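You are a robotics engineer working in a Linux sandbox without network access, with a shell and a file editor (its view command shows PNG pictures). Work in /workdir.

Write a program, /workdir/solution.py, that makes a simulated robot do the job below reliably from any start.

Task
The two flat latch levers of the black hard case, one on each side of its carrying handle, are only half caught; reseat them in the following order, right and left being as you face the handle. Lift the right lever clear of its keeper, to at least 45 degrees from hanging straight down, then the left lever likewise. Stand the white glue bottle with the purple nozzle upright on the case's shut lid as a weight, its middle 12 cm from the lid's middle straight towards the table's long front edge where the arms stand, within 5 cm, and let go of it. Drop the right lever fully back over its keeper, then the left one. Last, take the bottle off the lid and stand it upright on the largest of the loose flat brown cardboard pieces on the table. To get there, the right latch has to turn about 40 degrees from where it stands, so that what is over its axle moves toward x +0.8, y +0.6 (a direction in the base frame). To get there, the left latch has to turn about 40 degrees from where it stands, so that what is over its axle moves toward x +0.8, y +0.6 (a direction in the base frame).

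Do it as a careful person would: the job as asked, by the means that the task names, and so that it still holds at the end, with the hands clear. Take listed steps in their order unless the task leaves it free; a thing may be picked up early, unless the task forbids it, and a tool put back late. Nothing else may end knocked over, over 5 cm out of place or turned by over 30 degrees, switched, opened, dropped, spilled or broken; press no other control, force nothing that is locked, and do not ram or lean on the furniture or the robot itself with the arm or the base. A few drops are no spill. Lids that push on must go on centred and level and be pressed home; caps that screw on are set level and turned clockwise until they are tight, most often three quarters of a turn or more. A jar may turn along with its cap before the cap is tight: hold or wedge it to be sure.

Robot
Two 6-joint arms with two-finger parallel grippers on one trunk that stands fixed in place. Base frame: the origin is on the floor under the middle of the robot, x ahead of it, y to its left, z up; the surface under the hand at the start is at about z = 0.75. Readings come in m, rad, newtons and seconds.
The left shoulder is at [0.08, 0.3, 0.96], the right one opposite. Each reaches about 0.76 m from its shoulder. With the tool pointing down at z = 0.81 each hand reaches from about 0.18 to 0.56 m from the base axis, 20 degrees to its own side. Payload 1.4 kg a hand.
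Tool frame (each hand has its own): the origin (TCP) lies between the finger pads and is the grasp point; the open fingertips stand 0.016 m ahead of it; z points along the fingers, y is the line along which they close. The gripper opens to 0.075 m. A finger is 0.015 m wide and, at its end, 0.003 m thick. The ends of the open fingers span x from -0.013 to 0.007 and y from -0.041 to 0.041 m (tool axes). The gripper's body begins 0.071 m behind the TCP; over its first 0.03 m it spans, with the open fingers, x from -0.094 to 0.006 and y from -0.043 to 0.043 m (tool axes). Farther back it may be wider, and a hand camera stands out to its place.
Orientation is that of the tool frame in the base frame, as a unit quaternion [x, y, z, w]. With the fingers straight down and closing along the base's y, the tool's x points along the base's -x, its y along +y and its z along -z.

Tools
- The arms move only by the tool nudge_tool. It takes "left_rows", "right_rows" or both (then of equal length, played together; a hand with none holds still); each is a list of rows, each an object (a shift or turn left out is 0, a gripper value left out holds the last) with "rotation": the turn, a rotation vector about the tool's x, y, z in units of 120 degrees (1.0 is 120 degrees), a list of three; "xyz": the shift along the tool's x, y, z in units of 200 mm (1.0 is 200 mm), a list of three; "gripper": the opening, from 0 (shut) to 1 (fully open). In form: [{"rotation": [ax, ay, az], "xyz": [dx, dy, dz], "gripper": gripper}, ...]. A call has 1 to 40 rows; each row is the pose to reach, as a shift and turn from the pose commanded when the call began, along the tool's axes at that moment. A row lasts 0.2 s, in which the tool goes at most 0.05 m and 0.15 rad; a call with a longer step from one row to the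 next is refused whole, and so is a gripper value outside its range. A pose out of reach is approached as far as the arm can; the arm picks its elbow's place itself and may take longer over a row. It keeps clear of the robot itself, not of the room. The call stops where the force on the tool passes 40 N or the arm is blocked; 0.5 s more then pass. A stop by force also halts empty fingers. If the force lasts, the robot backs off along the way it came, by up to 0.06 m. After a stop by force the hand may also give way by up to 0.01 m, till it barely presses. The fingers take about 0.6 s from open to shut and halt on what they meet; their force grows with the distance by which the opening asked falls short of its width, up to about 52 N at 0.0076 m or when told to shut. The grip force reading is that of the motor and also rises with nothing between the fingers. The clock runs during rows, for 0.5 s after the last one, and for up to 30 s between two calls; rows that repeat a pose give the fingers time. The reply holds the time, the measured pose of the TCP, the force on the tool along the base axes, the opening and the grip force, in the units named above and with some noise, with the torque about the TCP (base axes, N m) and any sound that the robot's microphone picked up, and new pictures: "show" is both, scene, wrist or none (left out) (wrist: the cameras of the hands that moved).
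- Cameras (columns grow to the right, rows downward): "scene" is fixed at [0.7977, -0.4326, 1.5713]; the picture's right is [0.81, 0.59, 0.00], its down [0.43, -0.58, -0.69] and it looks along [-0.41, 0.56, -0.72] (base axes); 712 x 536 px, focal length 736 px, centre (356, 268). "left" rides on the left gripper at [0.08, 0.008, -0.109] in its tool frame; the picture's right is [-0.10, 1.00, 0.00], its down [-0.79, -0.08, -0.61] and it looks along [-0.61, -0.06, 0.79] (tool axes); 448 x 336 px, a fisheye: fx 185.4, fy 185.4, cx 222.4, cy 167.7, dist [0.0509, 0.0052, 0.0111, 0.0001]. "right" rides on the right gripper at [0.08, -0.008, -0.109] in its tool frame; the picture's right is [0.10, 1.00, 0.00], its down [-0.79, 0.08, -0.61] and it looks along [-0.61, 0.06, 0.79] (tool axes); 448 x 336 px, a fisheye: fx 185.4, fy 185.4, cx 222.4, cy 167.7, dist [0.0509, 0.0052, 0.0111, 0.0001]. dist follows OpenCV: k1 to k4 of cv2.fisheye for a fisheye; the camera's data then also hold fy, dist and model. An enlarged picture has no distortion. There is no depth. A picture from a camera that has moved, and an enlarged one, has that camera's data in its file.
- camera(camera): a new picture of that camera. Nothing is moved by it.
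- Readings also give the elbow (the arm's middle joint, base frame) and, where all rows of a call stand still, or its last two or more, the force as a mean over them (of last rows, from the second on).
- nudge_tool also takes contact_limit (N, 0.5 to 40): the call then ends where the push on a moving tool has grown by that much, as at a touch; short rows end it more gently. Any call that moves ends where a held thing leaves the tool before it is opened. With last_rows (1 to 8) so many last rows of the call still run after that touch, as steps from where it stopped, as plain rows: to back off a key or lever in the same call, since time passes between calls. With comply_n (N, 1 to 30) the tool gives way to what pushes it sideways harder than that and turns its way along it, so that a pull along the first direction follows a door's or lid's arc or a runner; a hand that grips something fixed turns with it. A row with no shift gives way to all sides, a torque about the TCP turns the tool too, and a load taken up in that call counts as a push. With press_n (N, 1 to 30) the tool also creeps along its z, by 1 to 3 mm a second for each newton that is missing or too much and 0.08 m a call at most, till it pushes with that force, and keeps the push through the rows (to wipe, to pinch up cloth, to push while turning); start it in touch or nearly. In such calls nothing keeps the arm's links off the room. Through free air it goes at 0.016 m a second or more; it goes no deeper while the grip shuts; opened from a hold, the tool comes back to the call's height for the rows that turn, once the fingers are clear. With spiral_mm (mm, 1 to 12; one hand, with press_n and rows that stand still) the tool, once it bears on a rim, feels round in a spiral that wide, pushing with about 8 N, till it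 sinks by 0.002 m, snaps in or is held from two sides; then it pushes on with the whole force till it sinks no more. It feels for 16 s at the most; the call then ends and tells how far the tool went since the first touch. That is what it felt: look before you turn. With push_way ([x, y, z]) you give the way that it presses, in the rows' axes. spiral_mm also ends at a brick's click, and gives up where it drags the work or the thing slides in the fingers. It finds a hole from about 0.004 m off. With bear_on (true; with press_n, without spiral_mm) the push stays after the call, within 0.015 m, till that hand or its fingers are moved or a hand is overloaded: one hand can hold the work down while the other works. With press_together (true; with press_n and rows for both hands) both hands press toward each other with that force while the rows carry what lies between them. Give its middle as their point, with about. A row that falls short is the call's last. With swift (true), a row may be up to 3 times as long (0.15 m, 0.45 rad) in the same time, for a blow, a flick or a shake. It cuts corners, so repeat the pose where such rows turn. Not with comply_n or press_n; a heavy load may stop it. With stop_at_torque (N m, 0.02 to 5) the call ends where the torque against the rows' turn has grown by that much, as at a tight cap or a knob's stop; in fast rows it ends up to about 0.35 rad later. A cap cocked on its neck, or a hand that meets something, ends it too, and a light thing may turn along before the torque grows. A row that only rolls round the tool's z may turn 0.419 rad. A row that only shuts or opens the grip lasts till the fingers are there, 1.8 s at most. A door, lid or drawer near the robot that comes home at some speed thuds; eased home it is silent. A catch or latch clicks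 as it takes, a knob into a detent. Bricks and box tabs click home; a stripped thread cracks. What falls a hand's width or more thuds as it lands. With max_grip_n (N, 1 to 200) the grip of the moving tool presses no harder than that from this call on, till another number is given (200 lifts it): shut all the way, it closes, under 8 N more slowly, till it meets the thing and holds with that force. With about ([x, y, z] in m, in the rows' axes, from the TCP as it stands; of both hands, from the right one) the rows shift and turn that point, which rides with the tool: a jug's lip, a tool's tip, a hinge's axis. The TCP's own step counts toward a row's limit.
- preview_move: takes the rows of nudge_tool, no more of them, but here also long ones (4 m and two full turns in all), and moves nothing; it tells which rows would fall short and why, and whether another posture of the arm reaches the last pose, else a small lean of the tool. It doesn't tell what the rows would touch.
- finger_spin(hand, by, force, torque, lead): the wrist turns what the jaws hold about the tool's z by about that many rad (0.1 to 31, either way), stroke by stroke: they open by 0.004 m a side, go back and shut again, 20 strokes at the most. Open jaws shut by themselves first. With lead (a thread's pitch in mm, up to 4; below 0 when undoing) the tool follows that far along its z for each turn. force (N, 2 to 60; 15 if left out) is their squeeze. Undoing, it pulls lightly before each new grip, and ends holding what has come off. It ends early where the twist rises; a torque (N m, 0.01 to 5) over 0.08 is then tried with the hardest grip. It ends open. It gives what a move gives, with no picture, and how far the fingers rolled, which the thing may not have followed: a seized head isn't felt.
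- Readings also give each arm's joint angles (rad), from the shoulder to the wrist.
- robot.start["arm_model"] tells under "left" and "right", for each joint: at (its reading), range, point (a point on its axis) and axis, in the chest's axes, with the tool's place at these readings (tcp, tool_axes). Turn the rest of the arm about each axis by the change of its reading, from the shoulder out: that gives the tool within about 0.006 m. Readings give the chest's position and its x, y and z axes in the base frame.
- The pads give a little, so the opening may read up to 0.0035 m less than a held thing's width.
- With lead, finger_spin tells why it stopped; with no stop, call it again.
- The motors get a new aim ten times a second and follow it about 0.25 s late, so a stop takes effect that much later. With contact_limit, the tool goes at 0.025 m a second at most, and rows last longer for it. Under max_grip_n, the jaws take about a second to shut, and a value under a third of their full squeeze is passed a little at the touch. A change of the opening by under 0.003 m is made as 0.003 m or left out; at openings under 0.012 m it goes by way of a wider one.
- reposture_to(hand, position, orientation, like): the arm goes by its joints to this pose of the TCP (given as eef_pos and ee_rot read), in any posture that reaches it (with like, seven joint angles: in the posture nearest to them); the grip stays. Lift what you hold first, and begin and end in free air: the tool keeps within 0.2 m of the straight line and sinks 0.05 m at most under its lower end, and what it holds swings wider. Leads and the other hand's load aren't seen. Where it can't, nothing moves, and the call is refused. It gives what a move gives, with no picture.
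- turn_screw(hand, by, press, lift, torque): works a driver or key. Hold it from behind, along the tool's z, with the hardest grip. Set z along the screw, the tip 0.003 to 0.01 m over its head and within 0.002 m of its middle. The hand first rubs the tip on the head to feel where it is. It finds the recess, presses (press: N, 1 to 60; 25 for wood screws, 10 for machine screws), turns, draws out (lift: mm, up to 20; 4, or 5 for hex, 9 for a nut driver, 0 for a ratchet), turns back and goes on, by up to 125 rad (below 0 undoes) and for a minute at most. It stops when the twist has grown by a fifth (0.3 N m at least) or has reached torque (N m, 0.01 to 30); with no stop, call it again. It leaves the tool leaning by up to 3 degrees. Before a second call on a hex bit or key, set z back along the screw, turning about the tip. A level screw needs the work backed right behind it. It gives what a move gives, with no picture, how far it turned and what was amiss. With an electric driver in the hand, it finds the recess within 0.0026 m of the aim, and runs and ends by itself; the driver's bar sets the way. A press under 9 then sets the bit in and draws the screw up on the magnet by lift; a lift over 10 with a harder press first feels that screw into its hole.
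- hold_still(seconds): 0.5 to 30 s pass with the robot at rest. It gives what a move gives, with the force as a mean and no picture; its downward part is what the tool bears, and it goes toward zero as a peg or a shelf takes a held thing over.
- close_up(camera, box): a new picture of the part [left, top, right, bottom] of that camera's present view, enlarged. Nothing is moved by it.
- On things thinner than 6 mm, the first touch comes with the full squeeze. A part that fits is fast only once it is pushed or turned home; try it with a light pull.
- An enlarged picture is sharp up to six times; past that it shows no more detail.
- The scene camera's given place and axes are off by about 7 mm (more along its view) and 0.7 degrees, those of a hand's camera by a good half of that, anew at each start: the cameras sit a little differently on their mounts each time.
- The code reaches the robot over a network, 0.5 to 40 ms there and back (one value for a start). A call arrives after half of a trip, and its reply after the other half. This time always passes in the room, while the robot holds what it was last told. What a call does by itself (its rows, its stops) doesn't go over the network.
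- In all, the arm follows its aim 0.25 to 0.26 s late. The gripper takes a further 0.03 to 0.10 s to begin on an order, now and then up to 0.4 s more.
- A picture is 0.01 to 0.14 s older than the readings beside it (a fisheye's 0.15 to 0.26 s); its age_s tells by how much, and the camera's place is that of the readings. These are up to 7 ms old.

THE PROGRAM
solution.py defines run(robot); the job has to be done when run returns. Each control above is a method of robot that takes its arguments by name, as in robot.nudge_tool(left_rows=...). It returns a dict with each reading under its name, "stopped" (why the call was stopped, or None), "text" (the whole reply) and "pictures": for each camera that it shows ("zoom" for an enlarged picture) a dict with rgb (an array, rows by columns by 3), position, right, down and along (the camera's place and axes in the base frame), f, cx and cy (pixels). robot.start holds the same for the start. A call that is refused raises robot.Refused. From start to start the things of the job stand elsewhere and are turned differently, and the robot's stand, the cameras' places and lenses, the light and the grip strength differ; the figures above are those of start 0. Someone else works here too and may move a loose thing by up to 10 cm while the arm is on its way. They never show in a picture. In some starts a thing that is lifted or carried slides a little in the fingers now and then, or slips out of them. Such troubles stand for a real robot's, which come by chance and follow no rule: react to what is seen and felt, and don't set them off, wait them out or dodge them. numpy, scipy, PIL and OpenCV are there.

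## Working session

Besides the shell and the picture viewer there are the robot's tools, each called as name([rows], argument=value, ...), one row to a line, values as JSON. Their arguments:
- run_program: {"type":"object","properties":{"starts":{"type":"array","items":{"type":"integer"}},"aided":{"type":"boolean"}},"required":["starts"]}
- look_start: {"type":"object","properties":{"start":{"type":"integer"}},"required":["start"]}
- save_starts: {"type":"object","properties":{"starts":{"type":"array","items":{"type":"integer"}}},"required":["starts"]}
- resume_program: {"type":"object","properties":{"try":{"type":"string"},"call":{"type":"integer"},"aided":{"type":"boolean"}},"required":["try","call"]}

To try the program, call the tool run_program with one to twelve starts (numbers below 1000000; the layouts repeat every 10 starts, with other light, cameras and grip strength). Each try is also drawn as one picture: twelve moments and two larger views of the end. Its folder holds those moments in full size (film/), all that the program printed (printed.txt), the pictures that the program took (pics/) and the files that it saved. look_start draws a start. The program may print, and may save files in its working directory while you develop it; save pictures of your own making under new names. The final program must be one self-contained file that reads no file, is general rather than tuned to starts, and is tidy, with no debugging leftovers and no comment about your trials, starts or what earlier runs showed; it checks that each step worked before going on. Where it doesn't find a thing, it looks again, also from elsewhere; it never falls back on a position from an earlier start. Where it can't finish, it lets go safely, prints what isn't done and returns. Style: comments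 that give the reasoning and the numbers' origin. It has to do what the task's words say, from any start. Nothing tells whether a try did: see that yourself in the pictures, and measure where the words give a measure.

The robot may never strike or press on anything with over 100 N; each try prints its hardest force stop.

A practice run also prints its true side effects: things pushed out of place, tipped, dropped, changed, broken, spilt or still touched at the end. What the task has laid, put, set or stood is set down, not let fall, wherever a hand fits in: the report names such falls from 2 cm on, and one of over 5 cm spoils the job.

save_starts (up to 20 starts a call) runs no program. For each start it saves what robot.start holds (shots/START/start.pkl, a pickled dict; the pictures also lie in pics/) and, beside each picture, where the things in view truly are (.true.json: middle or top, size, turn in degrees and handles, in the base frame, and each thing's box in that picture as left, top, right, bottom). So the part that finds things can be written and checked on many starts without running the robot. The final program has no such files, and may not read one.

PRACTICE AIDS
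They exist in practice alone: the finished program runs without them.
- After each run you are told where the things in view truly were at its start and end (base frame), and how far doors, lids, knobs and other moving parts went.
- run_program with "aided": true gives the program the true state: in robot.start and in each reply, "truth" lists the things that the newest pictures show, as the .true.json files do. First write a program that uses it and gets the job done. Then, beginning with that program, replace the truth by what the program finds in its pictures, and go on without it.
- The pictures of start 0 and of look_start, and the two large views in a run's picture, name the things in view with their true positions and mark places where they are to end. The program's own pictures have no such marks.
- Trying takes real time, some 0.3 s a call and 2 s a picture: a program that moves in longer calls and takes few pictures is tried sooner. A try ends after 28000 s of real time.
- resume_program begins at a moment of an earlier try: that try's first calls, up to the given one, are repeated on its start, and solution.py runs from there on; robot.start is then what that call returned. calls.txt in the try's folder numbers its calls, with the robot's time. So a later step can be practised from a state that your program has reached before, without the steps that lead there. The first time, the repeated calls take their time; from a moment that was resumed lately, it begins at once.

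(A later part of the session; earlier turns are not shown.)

```bash
cd /workdir; ls; ls dev; wc -l src/*; cat dev/mk.sh; cat dev/hook.py; cat dev/drop.py
```

```text
dev
pics
runs
shots
solution.py
src
start0
view
V.pkl
b1.py
ba.pkl
ba.py
build.sh
ctl.py
drop.py
e1.py
e2.py
e3.py
e4.py
e5.py
e6.py
e7.py
ed1.py
ed2.py
ed3.py
ed4.py
ed5.py
ed6.py
f1.py
hook.py
kin.py
lg.py
mk.sh
mot.py
probe.py
r2.py
reach.py
rect.py
ref.pkl
sc.py
show.py
sm.py
src_bak1
src_bak2
t1.py
t10.py
t11.py
t12.py
t13.py
t14.py
t15.py
t16.py
t17.py
t18.py
t19.py
t2.py
t20.py
t21.pkl
t21.py
t22.py
t23.py
t24.py
t25.py
t26.py
t27.py
t28.py
t29.py
t3.py
t30.py
t31.py
t32.py
t4.py
t5.py
t6.py
t7.py
t8.py
t9.py
tr.sh
vis.py
vis2.py
  113 src/a_geometry.py
  187 src/b_pictures.py
  367 src/c_things.py
  294 src/d_arm.py
  735 src/e_job.py
 1696 total
#!/bin/sh
cd /workdir; cat src/[a-e]_*.py "$@" > solution.py; python3 -m pyflakes solution.py 2>/dev/null; python3 -c "exec(open('/workdir/solution.py').read())"


# ---- dev hook
import pickle, sys, traceback
np.set_printoptions(precision=1, suppress=True, linewidth=220)
LOG = []; OUT = []
def say(*a): OUT.append(' '.join(str(x) for x in a))
class Rec:
    def __init__(s, r): s.r = r; s.start = r.start; s.Refused = r.Refused; s.T = {}; s.last = None; s.time = 0; s.n = 0
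    def __getattr__(s, k):
        def f(**kw):
            o = getattr(s.r, k)(**kw); s.n += 1; s.time = o.get('time', s.time)
            if o.get('truth'):
                s.T.update({x['name']: x for x in o['truth']}); T = s.T; b = T.get('glue bottle', {})
                m = ([T[n]['now'] for n in ('right latch', 'left latch', 'case lid') if n in T], b.get('centre'), b.get('yaw'), b.get('tilt'), T.get('cardboard sheet', {}).get('centre'), T.get('case lid', {}).get('centre'))
                if m != s.last: say('      TRUTH', *m); s.last = m
            return o
        return f
def wrap(cls, name, after):
    f = getattr(cls, name)
    def g(self, *a, **k):
        r = None
        try:
            r = f(self, *a, **k); return r
        finally: after(self, r, *a, **k)
    setattr(cls, name, g)
def enter(cls, name):
    f = getattr(cls, name)
    def g(self, *a, **k):
        say('>>', name, *[getattr(x, 'side', x) for x in a if isinstance(x, (str, Arm))], 't', R_[0].time, 'call', R_[0].n); return f(self, *a, **k)
    setattr(cls, name, g)
R_ = [None]
def local(p): return J_[0].case.local(p) * 1e3 if J_[0].case else p
J_ = [None]
def _play(s, r, aims, **k):
    st = s.state; g = lambda n: st[s.side + '_' + n]
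    extra = [l for l in st['text'].split('\n') if l and not l.startswith(('left_', 'right_', 'time', 'chest')) and 'allow a turn' not in l]
    say(' ', s.side[0], '#%d' % R_[0].n, 't', st['time'], 'p', np.round(s.pose().p * 1e3), 'nose', local(s.pose().at(NOSE)), 'lag', (s.reading().p - s.aim.p) * 1e3, 'F', g('ft_force'), 'w', g('width'), g('gripper_force'), st['stopped'] or '', extra or '')
wrap(Arm, 'play', _play)
def keep(v, side, **k):
    LOG.append(dict(side=side, time=R_[0].time, rgb=v.rgb, p=v.pose.p, R=v.pose.R, f=v.f, centre=v.centre, dist=v.dist, hidden=np.packbits(v.hidden), truth=dict(R_[0].T), **k))
wrap(Arm, 'look', lambda s, v, *a, **k: v and keep(v, s.side, tool=(s.pose().p, s.pose().R), width=s.width()))
wrap(Job, 'scene_view', lambda s, v, *a, **k: v and keep(v, 'scene'))
wrap(Arm, 'correct', lambda s, r, *a: say('   bias', s.side, s.shift * 1e3, np.degrees(turn_vector(s.twist))))
wrap(Arm, 'find_mount', lambda s, r: say('   mount', s.side, r, s.mount * 1e3))
def _ffit(s, r, guess, y, *a):
    say('   [%d] front %.2f' % (len(LOG) - 1, r[1]), (r[0].at([0, y, .09]) - guess.at([0, y, .09])) * 1e3); LOG[-1].setdefault('fronts', []).append(((guess.p, guess.R), (r[0].p, r[0].R), r[1], y))
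wrap(CaseFront, 'fit', _ffit)
wrap(CaseFront, 'lever_angle', lambda s, r, *a: say('   lever', r))
def _bfit(s, r, guess, shift, lean, tip, thorough=True):
    if thorough: say('   [%d] bottle %.2f' % (len(LOG) - 1, r[0]), (r[1].p - guess.p) * 1e3, 'lean', np.degrees(r[1].R[:2, 2])); LOG[-1].setdefault('bottles', []).append(((guess.p, guess.R), (r[1].p, r[1].R), r[0]))
wrap(BottleView, 'fit', _bfit)
wrap(BottleView, 'best_of', lambda s, r, *g: say('   [%d] best_of %.2f' % (len(LOG) - 1, r[0]), r[1].p * 1e3, 'up %.1f' % r[1].R[2, 2]))
fmt = lambda P: P and '%s %d' % (np.round(P.p * 1e3), bearing(P.R[:, 0]))
wrap(Job, 'survey', lambda s, r: say('   survey case', fmt(s.case), 'bottle', fmt(s.bottle), 'sheet', fmt(s.sheet)))
wrap(Job, 'raise_pinched', lambda s, r, *a: say('   felt', r and round(r, 1)))
for n in ('meet_case', 'lift_lever', 'shut_lever', 'take_bottle', 'put_bottle', 'lower', 'put_aside', 'stand_bottle', 'withdraw'): enter(Job, n)
_print = print
def print(*a): say('!!', *a); _print(*a)
def run(robot):
    R_[0] = Rec(robot); J_[0] = Job(R_[0])
    try: MAIN(J_[0])
    finally:
        open('trace.txt', 'w').write('\n'.join(OUT) + '\n'); pickle.dump(LOG, open('log.pkl', 'wb'))
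MAIN = Job.do
def MAIN(J):
    J.get_ready(); J.meet_case(); arm = J.arms['left']; J.park(arm); J.survey()
    seed = int(abs(J.bottle.p[1]) * 1e4); rng = np.random.default_rng(seed)
    for k in range(4):
        try:
            if not J.plan_grasp(arm, J.need('bottle')): J.put_aside(arm)
            J.take_bottle(arm)
            foot = np.array([rng.uniform(.36, .45), rng.uniform(-.12, .1), TABLE])
            hand = J.plan_put(arm, arm.load, foot)
            J.travel(arm, hand.moved(UP * rng.uniform(.08, .18)))
            arm.line(Pose(arm.pose().p, turn(rng.normal(size=3) * [.15, .15, 0]) @ arm.pose().R))
            arm.jaws(OPEN); J.robot.hold_still(seconds=1)
            J.withdraw()
            b = J.need('bottle'); T = J.robot.T['glue bottle']
            print('fell to', T['centre'], T['tilt'], 'seen', np.round(b.at([0, 0, .0875]) * 1e3), 'nozzle', round(bearing(b.R[:, 2])), upright(b))
            if not upright(b):
                J.put_aside(arm); T = J.robot.T['glue bottle']; print('  now', T['centre'], T['tilt'])
        except Setback as why:
            print('  setback', why); J.give_up()
```

```bash
cd /workdir; cat src/a_geometry.py src/b_pictures.py
```

```text
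"""Reseat the two latches of the hard case, with the glue bottle as a weight on its lid.

The scene camera finds the case, the bottle and the cardboard sheet. It is off by up to 3 cm
and the hands by some millimetres and degrees, so before every touch the hand's own camera
sights the thing again and the hand's reading is corrected until both agree.

Each lever is pinched by its side edges and raised along its arc, and later stroked shut with
the closed fingertips. The left hand carries the bottle, as only it reaches the lid's middle.
Lengths are in metres and angles in degrees, except in tables marked as millimetres.
"""
from contextlib import suppress
from itertools import product

import cv2
import numpy as np
from scipy.spatial.transform import Rotation

MM = 1e-3
UP = np.array([0.0, 0.0, 1.0])
TABLE = 0.75  # height of the table top, as the task gives it


class Setback(Exception):
    """A step did not go as it should; it can be tried again from a safe pose."""


# ---------------------------------------------------------------- geometry

def norm(v):
    return float(np.linalg.norm(v))


def unit(v):
    return np.asarray(v, float) / norm(v)


def turn(vector):
    """Rotation matrix of a rotation vector (rad)."""
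    return cv2.Rodrigues(np.asarray(vector, float))[0]


def turn_vector(R):
    return Rotation.from_matrix(R).as_rotvec()


def yawed(degrees):
    return turn(UP * np.radians(degrees))


def bearing(v):
    return float(np.degrees(np.arctan2(v[1], v[0])))


def squared_up(M):
    """The rotation nearest to a matrix whose entries were rounded."""
    u, _, vt = np.linalg.svd(M)
    return u @ vt


def onto(a, b):
    """The shortest rotation that takes the unit vector a to b."""
    axis = np.cross(a, b)
    return turn(axis / (norm(axis) + 1e-12) * np.arctan2(norm(axis), a @ b))


def tool_axes(heading, pitch):
    """Fingers pointing along `heading` and `pitch` below level, closing horizontally."""
    s, c = np.sin(np.radians(pitch)), np.cos(np.radians(pitch))
    return yawed(heading) @ np.array([[-s, 0, c], [0, 1, 0], [-c, 0, -s]])


def room_to_box(centres, radii, box):
    """The least distance of some balls from a box, given by its lowest and highest corner."""
    return (np.linalg.norm(centres - np.clip(centres, *box), axis=1) - radii).min()


def ease(t):
    t = np.clip(t, 0, 1)
    return t * t * (3 - 2 * t)


class Pose:
    """A frame: its origin p and its axes, the columns of R."""

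    def __init__(self, p, R):
        self.p, self.R = np.asarray(p, float), R

    def at(self, local):
        return self.p + np.asarray(local, float) @ self.R.T

    def local(self, point):
        return (np.asarray(point, float) - self.p) @ self.R

    def moved(self, by):
        return Pose(self.p + by, self.R)

    def ahead(self, distance):
        return self.moved(self.R[:, 2] * distance)

    def inverse(self):
        return Pose(-self.p @ self.R, self.R.T)

    def __matmul__(self, other):
        return Pose(self.at(other.p), self.R @ other.R)

    def steps_to(self, goal, step, angle):
        """Poses on the straight way to `goal`, at most `step` and `angle` (rad) apart."""
        w = turn_vector(goal.R @ self.R.T)
        n = int(np.ceil(max(1, norm(goal.p - self.p) / step, norm(w) / angle)))
        return [Pose(self.p + (goal.p - self.p) * k / n, turn(w * k / n) @ self.R)
                for k in range(1, n + 1)]


# ---------------------------------------------------------------- pictures

class View:
    """A picture with its camera; `hidden` marks the pixels that the robot itself covers."""

    def __init__(self, picture):
        self.rgb = picture["rgb"]
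        self.h, self.w = self.rgb.shape[:2]
        axes = np.column_stack([picture["right"], picture["down"], picture["along"]])
        self.pose = Pose(picture["position"], squared_up(axes))
        self.f, self.centre = picture["f"], np.array([picture["cx"], picture["cy"]])
        self.dist = picture.get("dist")
        self.hidden = np.zeros((self.h, self.w), bool)

    def _stretch(self, angle):
        return np.polyval(np.r_[np.asarray(self.dist)[::-1], 1], angle * angle)

    def project(self, points):
        q = self.pose.local(points)
        if self.dist is None:
            return self.centre + self.f * q[..., :2] / np.maximum(q[..., 2:], 1e-3)
        r = np.linalg.norm(q[..., :2], axis=-1, keepdims=True) + 1e-9
        angle = np.arctan2(r, q[..., 2:])
        return self.centre + self.f * q[..., :2] / r * angle * self._stretch(angle)

    def rays(self, pixels):
        d = (np.asarray(pixels, float) - self.centre) / self.f
        r = np.linalg.norm(d, axis=-1, keepdims=True) + 1e-9
        angle = np.arctan(r)
        if self.dist is not None:
            for _ in range(8):
                angle = r / self._stretch(angle)
        return np.concatenate([d / r * np.sin(angle), np.cos(angle)], -1) @ self.pose.R.T

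    def on_level(self, pixels, z):
        """Where the rays of these pixels come down to the height z."""
        d = self.rays(pixels)
        return self.pose.p + d * (z - self.pose.p[2]) / np.minimum(d[..., 2:], -1e-3)

    def pixels_per_metre(self, point):
        return self.f / norm(point - self.pose.p)

    def cover(self, points, shrink=1):
        """Mask of the convex outline of these points."""
        mask = np.zeros((self.h // shrink, self.w // shrink), np.uint8)
        px = np.clip((self.project(points) + 0.5) / shrink - 0.5, -3000, 3000)
        cv2.fillConvexPoly(mask, cv2.convexHull((px * 16).astype(np.int32)), 1, cv2.LINE_8, 4)
        return mask

    def box(self, point, radius):
        """The square of the picture that holds a ball round `point`, kept inside the picture."""
        half = min(radius * self.pixels_per_metre(point), self.h / 2)
        x, y = np.clip(self.project(point), half, [self.w - half, self.h - half])
        return [int(x - half), int(y - half), int(x + half), int(y + half)]

    def part(self, box, zoom):
        """A part of this picture, resampled by `zoom`."""
        left, top, right, bottom = box
        way = cv2.INTER_AREA if zoom < 1 else cv2.INTER_CUBIC
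        part = View.__new__(View)
        part.rgb = cv2.resize(self.rgb[top:bottom, left:right], None, fx=zoom, fy=zoom,
                              interpolation=way)
        part.h, part.w = part.rgb.shape[:2]
        part.hidden = cv2.resize(self.hidden[top:bottom, left:right].astype(np.uint8),
                                 (part.w, part.h)) > 0
        part.pose, part.dist, part.f = self.pose, self.dist, self.f * zoom
        part.centre = (self.centre - [left, top] + 0.5) * zoom - 0.5
        return part

    def halved(self):
        return self.part([0, 0, self.w, self.h], 0.5)

    def colours(self):
        return blur(self.rgb.astype(np.float32), 1)


def blur(image, sigma):
    return cv2.GaussianBlur(image, (0, 0), sigma)


def grown(mask, pixels):
    return cv2.dilate(mask.astype(np.uint8), np.ones((2 * pixels + 1,) * 2, np.uint8)) > 0


def sample(image, pixels, outside=0.0):
    """Values of a one-channel image at an array of pixel positions."""
    pixels = np.asarray(pixels, np.float32)
    values = cv2.remap(image, pixels.reshape(-1, pixels.shape[-2], 2), None, cv2.INTER_LINEAR,
                       borderMode=cv2.BORDER_CONSTANT, borderValue=outside)
    return values.reshape(pixels.shape[:-1])


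def warmth(rgb):
    """Red over blue, whatever the brightness: table above 0.5, cardboard 0.3, grey things 0."""
    return (rgb[..., 0] - rgb[..., 2]) / (rgb[..., 0] + rgb[..., 2] + 12)


def purpleness(rgb):
    """Both red and blue over green: about 0.1 on the bottle's cap, below 0 on the rest."""
    return (np.minimum(rgb[..., 0], rgb[..., 2]) - rgb[..., 1]) / (rgb.sum(-1) + 40)


class Edges:
    """Edge strength (0 to 1) in twelve directions, blurred to three levels from coarse to fine.

    Strength saturates a little above the picture's grain, so that the faint black-on-black
    edges of the case count about as much as its outline does.
    """
    DIRECTIONS = 12
    BLURS = (6, 2.5, 1)
    UNSEEN = 0.12  # about what a line scores by chance

    def __init__(self, image, hidden, faint):
        self.h, self.w = image.shape[:2]
        smooth = blur(image, 0.8)
        gx, gy = cv2.Sobel(smooth, cv2.CV_32F, 1, 0) / 8, cv2.Sobel(smooth, cv2.CV_32F, 0, 1) / 8
        y, x = np.mgrid[-5:6, -5:6]
        maps = []
        for angle in np.arange(self.DIRECTIONS) * np.pi / self.DIRECTIONS:
            c, s = np.cos(angle), np.sin(angle)
            streak = np.exp(-(x * c + y * s) ** 2 / 0.4 - (y * c - x * s) ** 2 / 14)
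            streak = (streak / streak.sum()).astype(np.float32)
            across = np.abs(cv2.filter2D(gx * c + gy * s, -1, streak))
            along = np.abs(cv2.filter2D(gy * c - gx * s, -1, streak))
            maps.append(np.maximum(np.atleast_3d(across - along).max(2), 0))
        maps = np.array(maps, np.float32)
        maps /= maps + np.float32(max(3 * np.median(maps.max(0)), faint))
        maps[:, hidden] = self.UNSEEN
        self.levels = [np.vstack([blur(m, sigma) for m in maps]) for sigma in self.BLURS]

    def along(self, pixels, tangents, level):
        """Strength at these pixels of edges that run along `tangents`."""
        normal = np.arctan2(tangents[..., 1], tangents[..., 0]) / np.pi + 0.5
        sheet = np.round(normal * self.DIRECTIONS) % self.DIRECTIONS
        values = sample(self.levels[level], pixels + np.stack([0 * sheet, sheet * self.h], -1))
        inside = ((pixels >= 0) & (pixels <= [self.w - 1, self.h - 1])).all(-1)
        return np.where(inside, values, self.UNSEEN)


def evolve(score, spread, rounds, size, first, seed=0):
    """Differential evolution round zero: the best offset and its score.

    score(offsets, level) rates many offsets at once; `rounds` gives the number of
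    generations for each level, coarse ones first.
    """
    rng = np.random.default_rng(seed)
    spread = np.asarray(spread, float)
    X = rng.normal(size=(first, len(spread))) * spread
    X[0] = 0
    for level, count in enumerate(rounds):
        S = score(X, level)
        keep = np.argsort(-S)[:size]
        X, S = X[keep], S[keep]
        for _ in range(count):
            a, b = rng.integers(size, size=(2, size))
            good = np.argsort(-S)[rng.integers(size // 5, size=size)]
            Y = (X + rng.uniform(0, 0.9, (size, 1)) * (X[good] - X)
                 + rng.uniform(0.2, 0.7, (size, 1)) * (X[a] - X[b])
                 + rng.normal(size=X.shape) * spread * 0.01)
            T = score(Y, level)
            better = T > S
            X[better], S[better] = Y[better], T[better]
    return X[S.argmax()], S.max()


def displaced(offsets, points, about):
    """The points under each offset: a shift, then a rotation vector about the point `about`."""
    R = Rotation.from_rotvec(offsets[:, 3:]).as_matrix()
    return (points - about) @ R.transpose(0, 2, 1) + (about + offsets[:, :3])[:, None]


def displacement(offset, about):
    R = turn(offset[3:])
    return Pose(about + offset[:3] - R @ about, R)


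def dotted(lines, step):
    """Points about `step` apart on lines given in millimetres: places, directions, line numbers."""
    places, directions, numbers = [], [], []
    for number, (a, b) in enumerate(np.array(lines, float) * MM):
        n = max(1, round(norm(b - a) / step))
        places += [a + (b - a) * (k + 0.5) / n for k in range(n)]
        directions += [unit(b - a)] * n
        numbers += [number] * n
    return np.array(places), np.array(directions), np.array(numbers)
```

```bash
cd /workdir; cat src/c_things.py
```

```text
# ---------------------------------------------------------------- the case
# Its frame has the origin on the table midway under the levers' axles, x into the case, y to the
# left as one faces the handle and z up. All of its sizes were measured in calibrated pictures.

AXLE_HEIGHT = 0.130
LEVER_Y = {"right": -0.1163, "left": 0.1163}
LEVER_WIDTH = 0.0274
HALF_CAUGHT = 20  # angle at which a lever rests on its keeper
LID_MIDDLE = np.array([0.1716, 0, 0])
LID_TOP = TABLE + 0.163


def rounded_slab(z, front, back, half_width, radius):
    t = np.radians([0, 30, 60, 90])
    dx, dy = radius * (1 - np.cos(t)), radius * (1 - np.sin(t))
    return np.vstack([np.c_[x, side * (half_width - dy), np.full(4, z)]
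                      for x in (front + dx, back - dx) for side in (1, -1)])


# The case's hull in millimetres: foot, rim, the lid's shoulder and its top.
CASE_HULL = MM * np.vstack([
    rounded_slab(0, 6, 337, 167, 22), rounded_slab(108, -5, 346, 182, 30),
    rounded_slab(150, 7, 336, 177, 22), rounded_slab(164, 15, 328, 169, 18)])
# Boxes to keep clear of, as lowest and highest corner: the case and the room that each lever sweeps.
CASE_BOXES = [((-0.012, -0.184, 0), (0.346, 0.184, 0.164))] + [
    ((-0.05, y - 0.014, 0.08), (0, y + 0.014, 0.14)) for y in LEVER_Y.values()]


def level_line(x, z, y0, y1):
    return (x, y0, z), (x, y1, z)


def upright_line(x, y, z0, z1):
    return (x, y, z0), (x, y, z1)


def mirrored(lines):
    return lines + [tuple((x, -y, z) for x, y, z in line) for line in lines]


# Edges of the left half of the case's front, in millimetres.
FRONT_OUTLINE = [level_line(12, 0, 0, 150), level_line(12, 158, 0, 150)]
FRONT_DETAIL = [
    # the lid's rim
    level_line(4, 117, 0, 98), level_line(4, 108, 0, 98),
    level_line(4, 117, 135, 155), level_line(4, 108, 135, 155),
    # the flanges under it
    level_line(-10, 96.5, 42, 90), level_line(-10, 104, 42, 90),
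    level_line(-7, 97, 142, 158), level_line(-7, 104, 142, 158),
    level_line(4, 97, 0, 28), level_line(4, 104, 0, 28),
    # the ribs on both sides of the lever
    upright_line(-7.3, 92, 62, 102), upright_line(-7.3, 95.3, 62, 102),
    upright_line(-7.3, 137.7, 62, 102), upright_line(-7.3, 141, 62, 96),
    upright_line(7.5, 91.5, 4, 42), upright_line(7.5, 97, 4, 42),
    upright_line(7.5, 136.5, 4, 42), upright_line(7.5, 142, 4, 42),
    # the hanging handle
    upright_line(-11, 70, 51, 80), upright_line(-11, 36, 46, 80),
    ((-11, 70, 49), (-12, 51, 16)), ((-12, 36, 43), (-12, 31, 33)), ((-12, 51, 16), (-12, 31, 15)),
    level_line(-5, 33, 0, 28), level_line(-5, 14, 0, 28), level_line(-11, 62, 46, 60),
    upright_line(-11, 45, 63, 78), upright_line(-11, 61, 63, 78), upright_line(-12, 30, 16, 32)]


def on_lever(angle, along, out):
    """A point of a lever at y = 0, `along` it from the axle and `out` toward its outer face."""
    s, c = np.sin(np.radians(angle)), np.cos(np.radians(angle))
    return np.array([-along * s - out * c, 0, AXLE_HEIGHT - along * c + out * s])


def find_case(view, handle_side):
    """The case as the hull that covers most black and least else, or None.

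    Its outline is nearly square, so it tells the heading only up to quarter turns; the one
    nearest to the heading `handle_side` is taken.
    """
    rgb = view.colours()
    warm, bright = warmth(rgb), rgb.max(2)
    if not (warm > 0.5).any():
        return None
    # Shadows on the table are dark too, but they stay orange.
    black = np.minimum(np.clip((0.42 - warm) / 0.12, -1, 1),
                       np.clip((0.6 - bright / np.median(bright[warm > 0.5])) / 0.12, -1, 1))
    # What seems nearer than 0.3 m at the lid's height is the robot's own dark stand.
    grid = np.dstack(np.meshgrid(np.arange(view.w), np.arange(view.h)))
    black[view.on_level(grid, LID_TOP)[..., 0] < 0.3] = -0.5
    black[view.hidden] = 0
    shrinks = (8, 2)
    maps = [cv2.resize(black, (view.w // k, view.h // k), interpolation=cv2.INTER_AREA)
            for k in shrinks]

    def pose(x):
        return Pose(np.r_[x[:2], TABLE] - yawed(x[2]) @ LID_MIDDLE, yawed(x[2]))

    def fit(start, spread, rounds, first):
        def score(X, level):
            covers = (view.cover(pose(x).at(CASE_HULL), shrinks[level]) for x in start + X)
            return np.array([cv2.mean(maps[level], c)[0] * cv2.countNonZero(c) for c in covers])
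        return start + evolve(score, spread, rounds, 40, first)[0]

    x = fit(np.array([0.75, 0, handle_side]), (0.15, 0.25, 35), (30,), 1000)
    x[2] = handle_side + (x[2] - handle_side + 45) % 90 - 45
    case = pose(fit(x, (0.015, 0.015, 2.5), (5, 20), 100))
    inside = view.cover(case.at(CASE_HULL)) > 0
    border = grown(inside, 12) & ~inside & ~view.hidden
    seen = inside & ~view.hidden
    if seen.sum() < 0.6 * inside.sum() or not seen.any() or not border.any():
        return None
    return case if (black[seen] > 0).mean() > 0.9 and (black[border] < 0).mean() > 0.6 else None


class CaseFront:
    """A hand camera's picture of the case's front."""

    def __init__(self, view):
        self.view = view
        grey = np.log(view.rgb.astype(np.float32).mean(2) + 10)
        self.edges = Edges(grey, view.hidden, 0.012)
        self.shade = np.where(view.hidden, np.float32("nan"), blur(grey, 2))

    def fit(self, guess, y, reach, twist, seed=0):
        """The case's pose, sought within about `reach` and `twist` (rad) of the guess.

        Also gives the mean strength of the front's edges there: about 0.7 when the fit is
        right, under 0.45 when it is wrong.
        """
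        view = self.view
        # The round corners (radius 20 mm) show an outline that depends on the camera's place.
        eye = guess.local(view.pose.p)[:2] / MM
        corners = []
        for side in (1, -1):
            dx, dy = unit(np.array([32, side * 158]) - eye)
            x, across = 32 - 20 * side * dy, side * 158 + 20 * side * dx
            corners += [upright_line(x, across, 12, 90), upright_line(x, across, 122, 148)]
        points, ways, _ = dotted(mirrored(FRONT_OUTLINE + FRONT_DETAIL) + corners, 0.007)
        tangents = view.project(guess.at(points + ways * MM)) - view.project(guess.at(points))
        rim, _, line = dotted(mirrored(FRONT_OUTLINE) + corners, 0.014)
        outward = np.array([-UP, UP] * 2 + [[0, 1, 0]] * 2 + [[0, -1, 0]] * 2)[line]
        about = np.array([0, y, 0.09])
        spread = np.repeat([reach, twist], 3)

        def score(X, level):
            def pixels(p):
                return view.project(guess.at(displaced(X, p, about)))
            # Darker inside the outline than outside: this draws the coarse search to the case.
            gap = outward * (0.007, 0.004, 0.003)[level]
            step = (sample(self.shade, pixels(rim + gap), np.nan)
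                    - sample(self.shade, pixels(rim - gap), np.nan))
            darker = np.nan_to_num(np.clip(step, -0.3, 0.6), nan=0.3).mean(1)
            return (self.edges.along(pixels(points), tangents, level).mean(1)
                    + (0.4, 0.25, 0.1)[level] * darker - 0.0015 * ((X / spread) ** 2).sum(1))

        best, _ = evolve(score, spread, (20, 25, 35), 120, 4000, seed)
        case = guess @ displacement(best, about)
        px = view.project(case.at(points))
        seen = sample((~view.hidden).astype(np.float32), px) > 0.5
        return case, self.edges.along(px, tangents, 2)[seen].mean() if seen.mean() > 0.3 else 0

    def lever_angle(self, case, y):
        """The angle at which the outline of the lever's outer face fits best."""
        def rating(angle, middle):
            # The face is 7.4 mm out from the axle and reaches from -3.3 to 46.9 mm along.
            (a, b), (c, d) = [[(on_lever(angle, along, 0.0074) + [0, middle + half, 0]) / MM
                               for along in (-0.0033, 0.0469)]
                              for half in (LEVER_WIDTH / 2, -LEVER_WIDTH / 2)]
            points, ways, line = dotted([(a, b), (c, d), (b, d)], 0.002)
            px = self.view.project(case.at(points))
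            tangents = self.view.project(case.at(points + ways * 0.002)) - px
            # Summed by length in the picture, so that a part of the outline doesn't pass for all.
            gain = (self.edges.along(px, tangents, 2) - 0.35) * np.linalg.norm(tangents, axis=1)
            return gain @ np.where(line == 2, 1.5, 1)

        return max(range(0, 71, 2),
                   key=lambda angle: max(rating(angle, y + dy * MM) for dy in (-1, 0, 1)))


# ---------------------------------------------------------------- the bottle
# Its frame has the origin in the middle of its foot, x along its wide side and z up the nozzle.

def oval(z, a, b, squareness=2.0):
    t = np.arange(24) * np.pi / 12
    x, y = (np.sign(c) * np.abs(c) ** (2 / squareness) for c in (np.cos(t), np.sin(t)))
    return np.c_[a * x, b * y, np.full(24, z)] * MM


# Body, cap and nozzle as convex parts, in millimetres, fitted to its outline in close-ups.
BOTTLE_PARTS = [
    np.vstack([oval(0, 28, 16, 2.6), oval(2, 31, 19, 2.6), oval(6, 32.5, 20.5, 2.6),
               oval(99, 32.5, 20.5, 2.6), oval(107, 29, 17.5, 2.4), oval(128, 14, 14)]),
    np.vstack([oval(135, 14.3, 14.3), oval(149, 14.3, 14.3)]),
    np.vstack([oval(149, 7.3, 7.3), oval(175, 3.6, 3.6)])]
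CAP = np.array([0, 0, 0.148])  # the middle of what is purple
NECK, NOZZLE = 0.132, 0.16  # heights of their middles
BODY = np.array([0.0325, 0.0205])  # half its width and half its thickness
BOTTLE_WEIGHT = 2.8  # N, from the force that the hand bears with it
# Balls (x, y, z, radius) that fill the bottle, for keeping clear.
BOTTLE_BALLS = np.array([(x, 0, z, 0.022) for x in (-0.012, 0.012) for z in (0.02, 0.045, 0.07, 0.095)]
                        + [(0, 0, 0.12, 0.02), (0, 0, 0.142, 0.016), (0, 0, 0.168, 0.008)])


def upright(bottle, within=15):
    return bottle.R[2, 2] > np.cos(np.radians(within))


def purple_spots(view):
    """Pixels of the purple patches whose size suits the cap (about 7 cm2), likeliest first."""
    mask = (purpleness(view.colours()) > 0.04).astype(np.uint8)
    _, _, stats, middles = cv2.connectedComponentsWithStats(mask)
    spots = []
    for count, px in zip(stats[1:, cv2.CC_STAT_AREA], middles[1:]):
        area = count / view.pixels_per_metre(view.on_level(px, TABLE + CAP[2])) ** 2
        if 1.2e-4 < area < 3e-3:
            spots.append((abs(np.log(area / 7e-4)), px))
    return [px for _, px in sorted(spots, key=lambda spot: spot[0])[:4]]


class BottleView:
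    """A picture in which the bottle's outline is sought."""

    def __init__(self, view):
        self.view = view
        log = np.log(view.rgb.astype(np.float32) + 12)
        # In shade the white body is as bright as the table, and only its hue differs.
        channels = np.dstack([log.mean(2), 0.7 * (log[..., 0] - log[..., 2])])
        self.edges = Edges(channels, view.hidden, 0.03)
        purple = np.clip(purpleness(view.colours()) / 0.05, 0, 1)
        self.purple = [blur(purple, sigma) for sigma in Edges.BLURS]
        # Blue against red is some 0.3 higher on the body than on table, sheet, lid or label.
        self.white = [blur(log[..., 2] - log[..., 0] / 2, sigma) / 0.3 for sigma in Edges.BLURS]

    def outline(self, bottle):
        """Points of the bottle on its outline, their tangents in the picture, and which are purple."""
        shown = [self.view.project(bottle.at(part)).astype(np.float32) for part in BOTTLE_PARTS]
        hulls = [cv2.convexHull(px, returnPoints=False)[:, 0] for px in shown]
        rows = []
        for k, (part, hull) in enumerate(zip(BOTTLE_PARTS, hulls)):
            loop = part[np.r_[hull, hull[0]]]
            run = np.r_[0, np.cumsum(np.linalg.norm(np.diff(loop, axis=0), axis=1))]
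            marks = np.arange(0, run[-1], 0.003 if k else 0.006)
            points, further = (np.column_stack([np.interp(marks + ahead, run, c) for c in loop.T])
                               for ahead in (0, 0.001))
            px = self.view.project(bottle.at(points))
            tangents = self.view.project(bottle.at(further)) - px
            tangents /= np.linalg.norm(tangents, axis=1, keepdims=True) + 1e-9
            free = [all(cv2.pointPolygonTest(shown[j][hulls[j]], (float(x), float(y)), False) < 0
                        for j in (1, 2) if j != k) for x, y in px]
            rows.append(np.c_[points, tangents, np.full(len(marks), k)][free])
        rows = np.vstack(rows)
        return rows[:, :3], rows[:, 3:5], rows[:, 5] > 0

    def fit(self, guess, shift, lean, tip, thorough=True):
        """The score (about 1 when right) and pose of the bottle near a guess.

        It is sought within about `shift`, leaning sideways by about `lean` and toward or away
        from the camera by about `tip` (rad).
        """
        points, tangents, purple = self.outline(guess)
        outward = np.c_[tangents[:, 1], -tangents[:, 0]]
        top, bottom = self.view.project(guess.at([[0, 0, 0.01], [0, 0, 0]]))
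        foot = points[:, 2] < 0.007
        sole = foot & (outward @ unit(bottom - top + 1e-9) > 0.8)
        if not (purple.any() and sole.any()):
            return 0, guess
        # The foot's short curve tells the distance, so it weighs three times as much.
        weights = np.where(foot, 3.0, 1.0) * ~purple
        weights = 0.55 * weights / weights.sum() + 0.15 * purple / purple.sum()
        points, about = guess.at(points), guess.at(CAP)
        facing = yawed(bearing(about - self.view.pose.p))
        # Offsets are counted in spreads; these rows turn them into a shift and a rotation vector.
        scale = np.zeros((6, 6))
        scale[:3, :3], scale[3:, 3:] = shift * np.eye(3), (facing * [lean, tip, 0.06]).T

        def score(X, level):
            # Blur eats about a pixel into the dark cap.
            px = self.view.project(displaced(X @ scale, points, about)) - outward * purple[:, None]

            def contrast(images, part, margin):
                gap = outward[part] * (1.2 * Edges.BLURS[level] + margin)
                inside, outside = (sample(images[level], px[:, part] + side * gap, np.nan)
                                   for side in (-1, 1))
                return np.nan_to_num(np.clip(inside - outside, -1, 1), nan=0.4).mean(1)

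            # A smaller bottle fits the labels' edges just as well, but its white does not end at
            # the sole. The white rim under a label is too narrow to show at the coarse levels.
            return (self.edges.along(px, tangents, level) @ weights - 0.002 * (X * X).sum(1)
                    + 0.3 * contrast(self.purple, purple, 1)
                    + (0, 0.1, 0.27)[level] * contrast(self.white, sole, 2))

        search = ((15, 15, 20), 80, 2000) if thorough else ((4, 4, 6), 20, 60)
        best, quality = evolve(score, np.ones(6), *search)
        return quality, displacement(best @ scale, about) @ guess

    def best_of(self, guesses, lean=0.006):
        """The best fit among guesses that already have the cap in its place in the picture."""
        return max((self.fit(guess, 0.003, lean, 0, False) for guess in guesses),
                   key=lambda fit: fit[0])

    def near(self, guess, reach):
        """The fit from a hand's camera, which looks at the bottle almost level.

        From there the cap's bearing is found at once, the distance has to be tried step by step,
        and a lean toward the camera does not show.
        """
        _, first = self.fit(guess, reach, 0.05, 0)
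        cap = first.at(CAP)
        ray = unit(cap - self.view.pose.p)
        steps = product(np.arange(-8, 9) * 0.005, (0, 0.06, -0.06))
        _, best = self.best_of([displacement(np.r_[further * ray, lean * ray], cap) @ first
                                for further, lean in steps], 0.02)
        return self.fit(best, 0.003, 0.015, 0)


def standing_under(cap):
    return [Pose(cap - CAP, yawed(yaw)) for yaw in range(0, 180, 15)]


def resting_poses(view, pixel, level):
    """The ways in which the bottle may stand, lie flat or lie on edge with its cap at a pixel."""
    poses = standing_under(view.on_level(pixel, level + CAP[2]))
    flat = np.array([[0, 0, 1], [1, 0, 0], [0, 1, 0]], float)
    for lying, height in ((flat, BODY[1]), (flat @ yawed(90), BODY[0])):
        cap = view.on_level(pixel, level + height)
        turns = [yawed(yaw) @ lying for yaw in range(0, 360, 10)]
        poses += [Pose(cap - R @ CAP, R) for R in turns]
    return poses


# ---------------------------------------------------------------- the cardboard

# Half the sides of the largest piece. The other loose pieces are under half as long, so they
# cannot fill this outline.
SHEET = np.array([0.153, 0.111]) / 2
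SHEET_TOP = TABLE + 0.003


def find_sheet(view):
    """The sheet as a rectangle of pale brown with the table's deeper orange all round, or None."""
    rgb = view.colours()
    warm, red = warmth(rgb), rgb[..., 0]
    if not (warm > 0.5).any():
        return None
    # Glare on the table is as pale as cardboard, but overexposed.
    lit = (red > 0.35 * np.median(red[warm > 0.5])) & (red < 250)
    brown = np.minimum(np.clip((warm - 0.12) / 0.06, 0, 1), np.clip((0.52 - warm) / 0.08, 0, 1))
    brown = np.where(view.hidden, np.nan, brown * lit).astype(np.float32)
    warm = np.where(view.hidden | (warm < 0.12), np.nan, warm).astype(np.float32)
    t = np.linspace(-0.85, 0.85, 7)
    inner = np.array([(x, y) for x in t for y in t[::2]]) * SHEET
    rim = np.array([(x, s) for s in (-1, 1) for x in t] + [(s, y) for s in (-1, 1) for y in t]) * SHEET
    outward = np.repeat([(0, -1), (0, 1), (-1, 0), (1, 0)], len(t), 0)
    middle = np.array([0.42, 0, SHEET_TOP])  # of the part of the table that the arms reach

    def values(image, X, points):
        c, s = np.cos(X[:, 2:]), np.sin(X[:, 2:])
        x, y = points.T
        places = np.stack([X[:, :1] + c * x - s * y, X[:, 1:2] + s * x + c * y, 0 * c * x], -1)
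        return sample(image, view.project(middle + places), np.nan)

    def score(X, level):
        gap = outward * (0.016, 0.005)[level]
        step = np.clip((values(warm, X, rim + gap) - values(warm, X, rim - gap)) / 0.15, -1, 1)
        return (0.6 * np.nan_to_num(step, nan=0.2).mean(1)
                + 0.4 * np.nan_to_num(values(brown, X, inner), nan=0.4).mean(1))

    # A sheet in full view scores 1, one that is half hidden 0.65, bare table under 0.4.
    x, quality = evolve(score, (0.14, 0.28, 1.5), (25, 25), 120, 12000)
    return Pose(middle + [x[0], x[1], 0], turn(UP * x[2])) if quality > 0.6 else None
```

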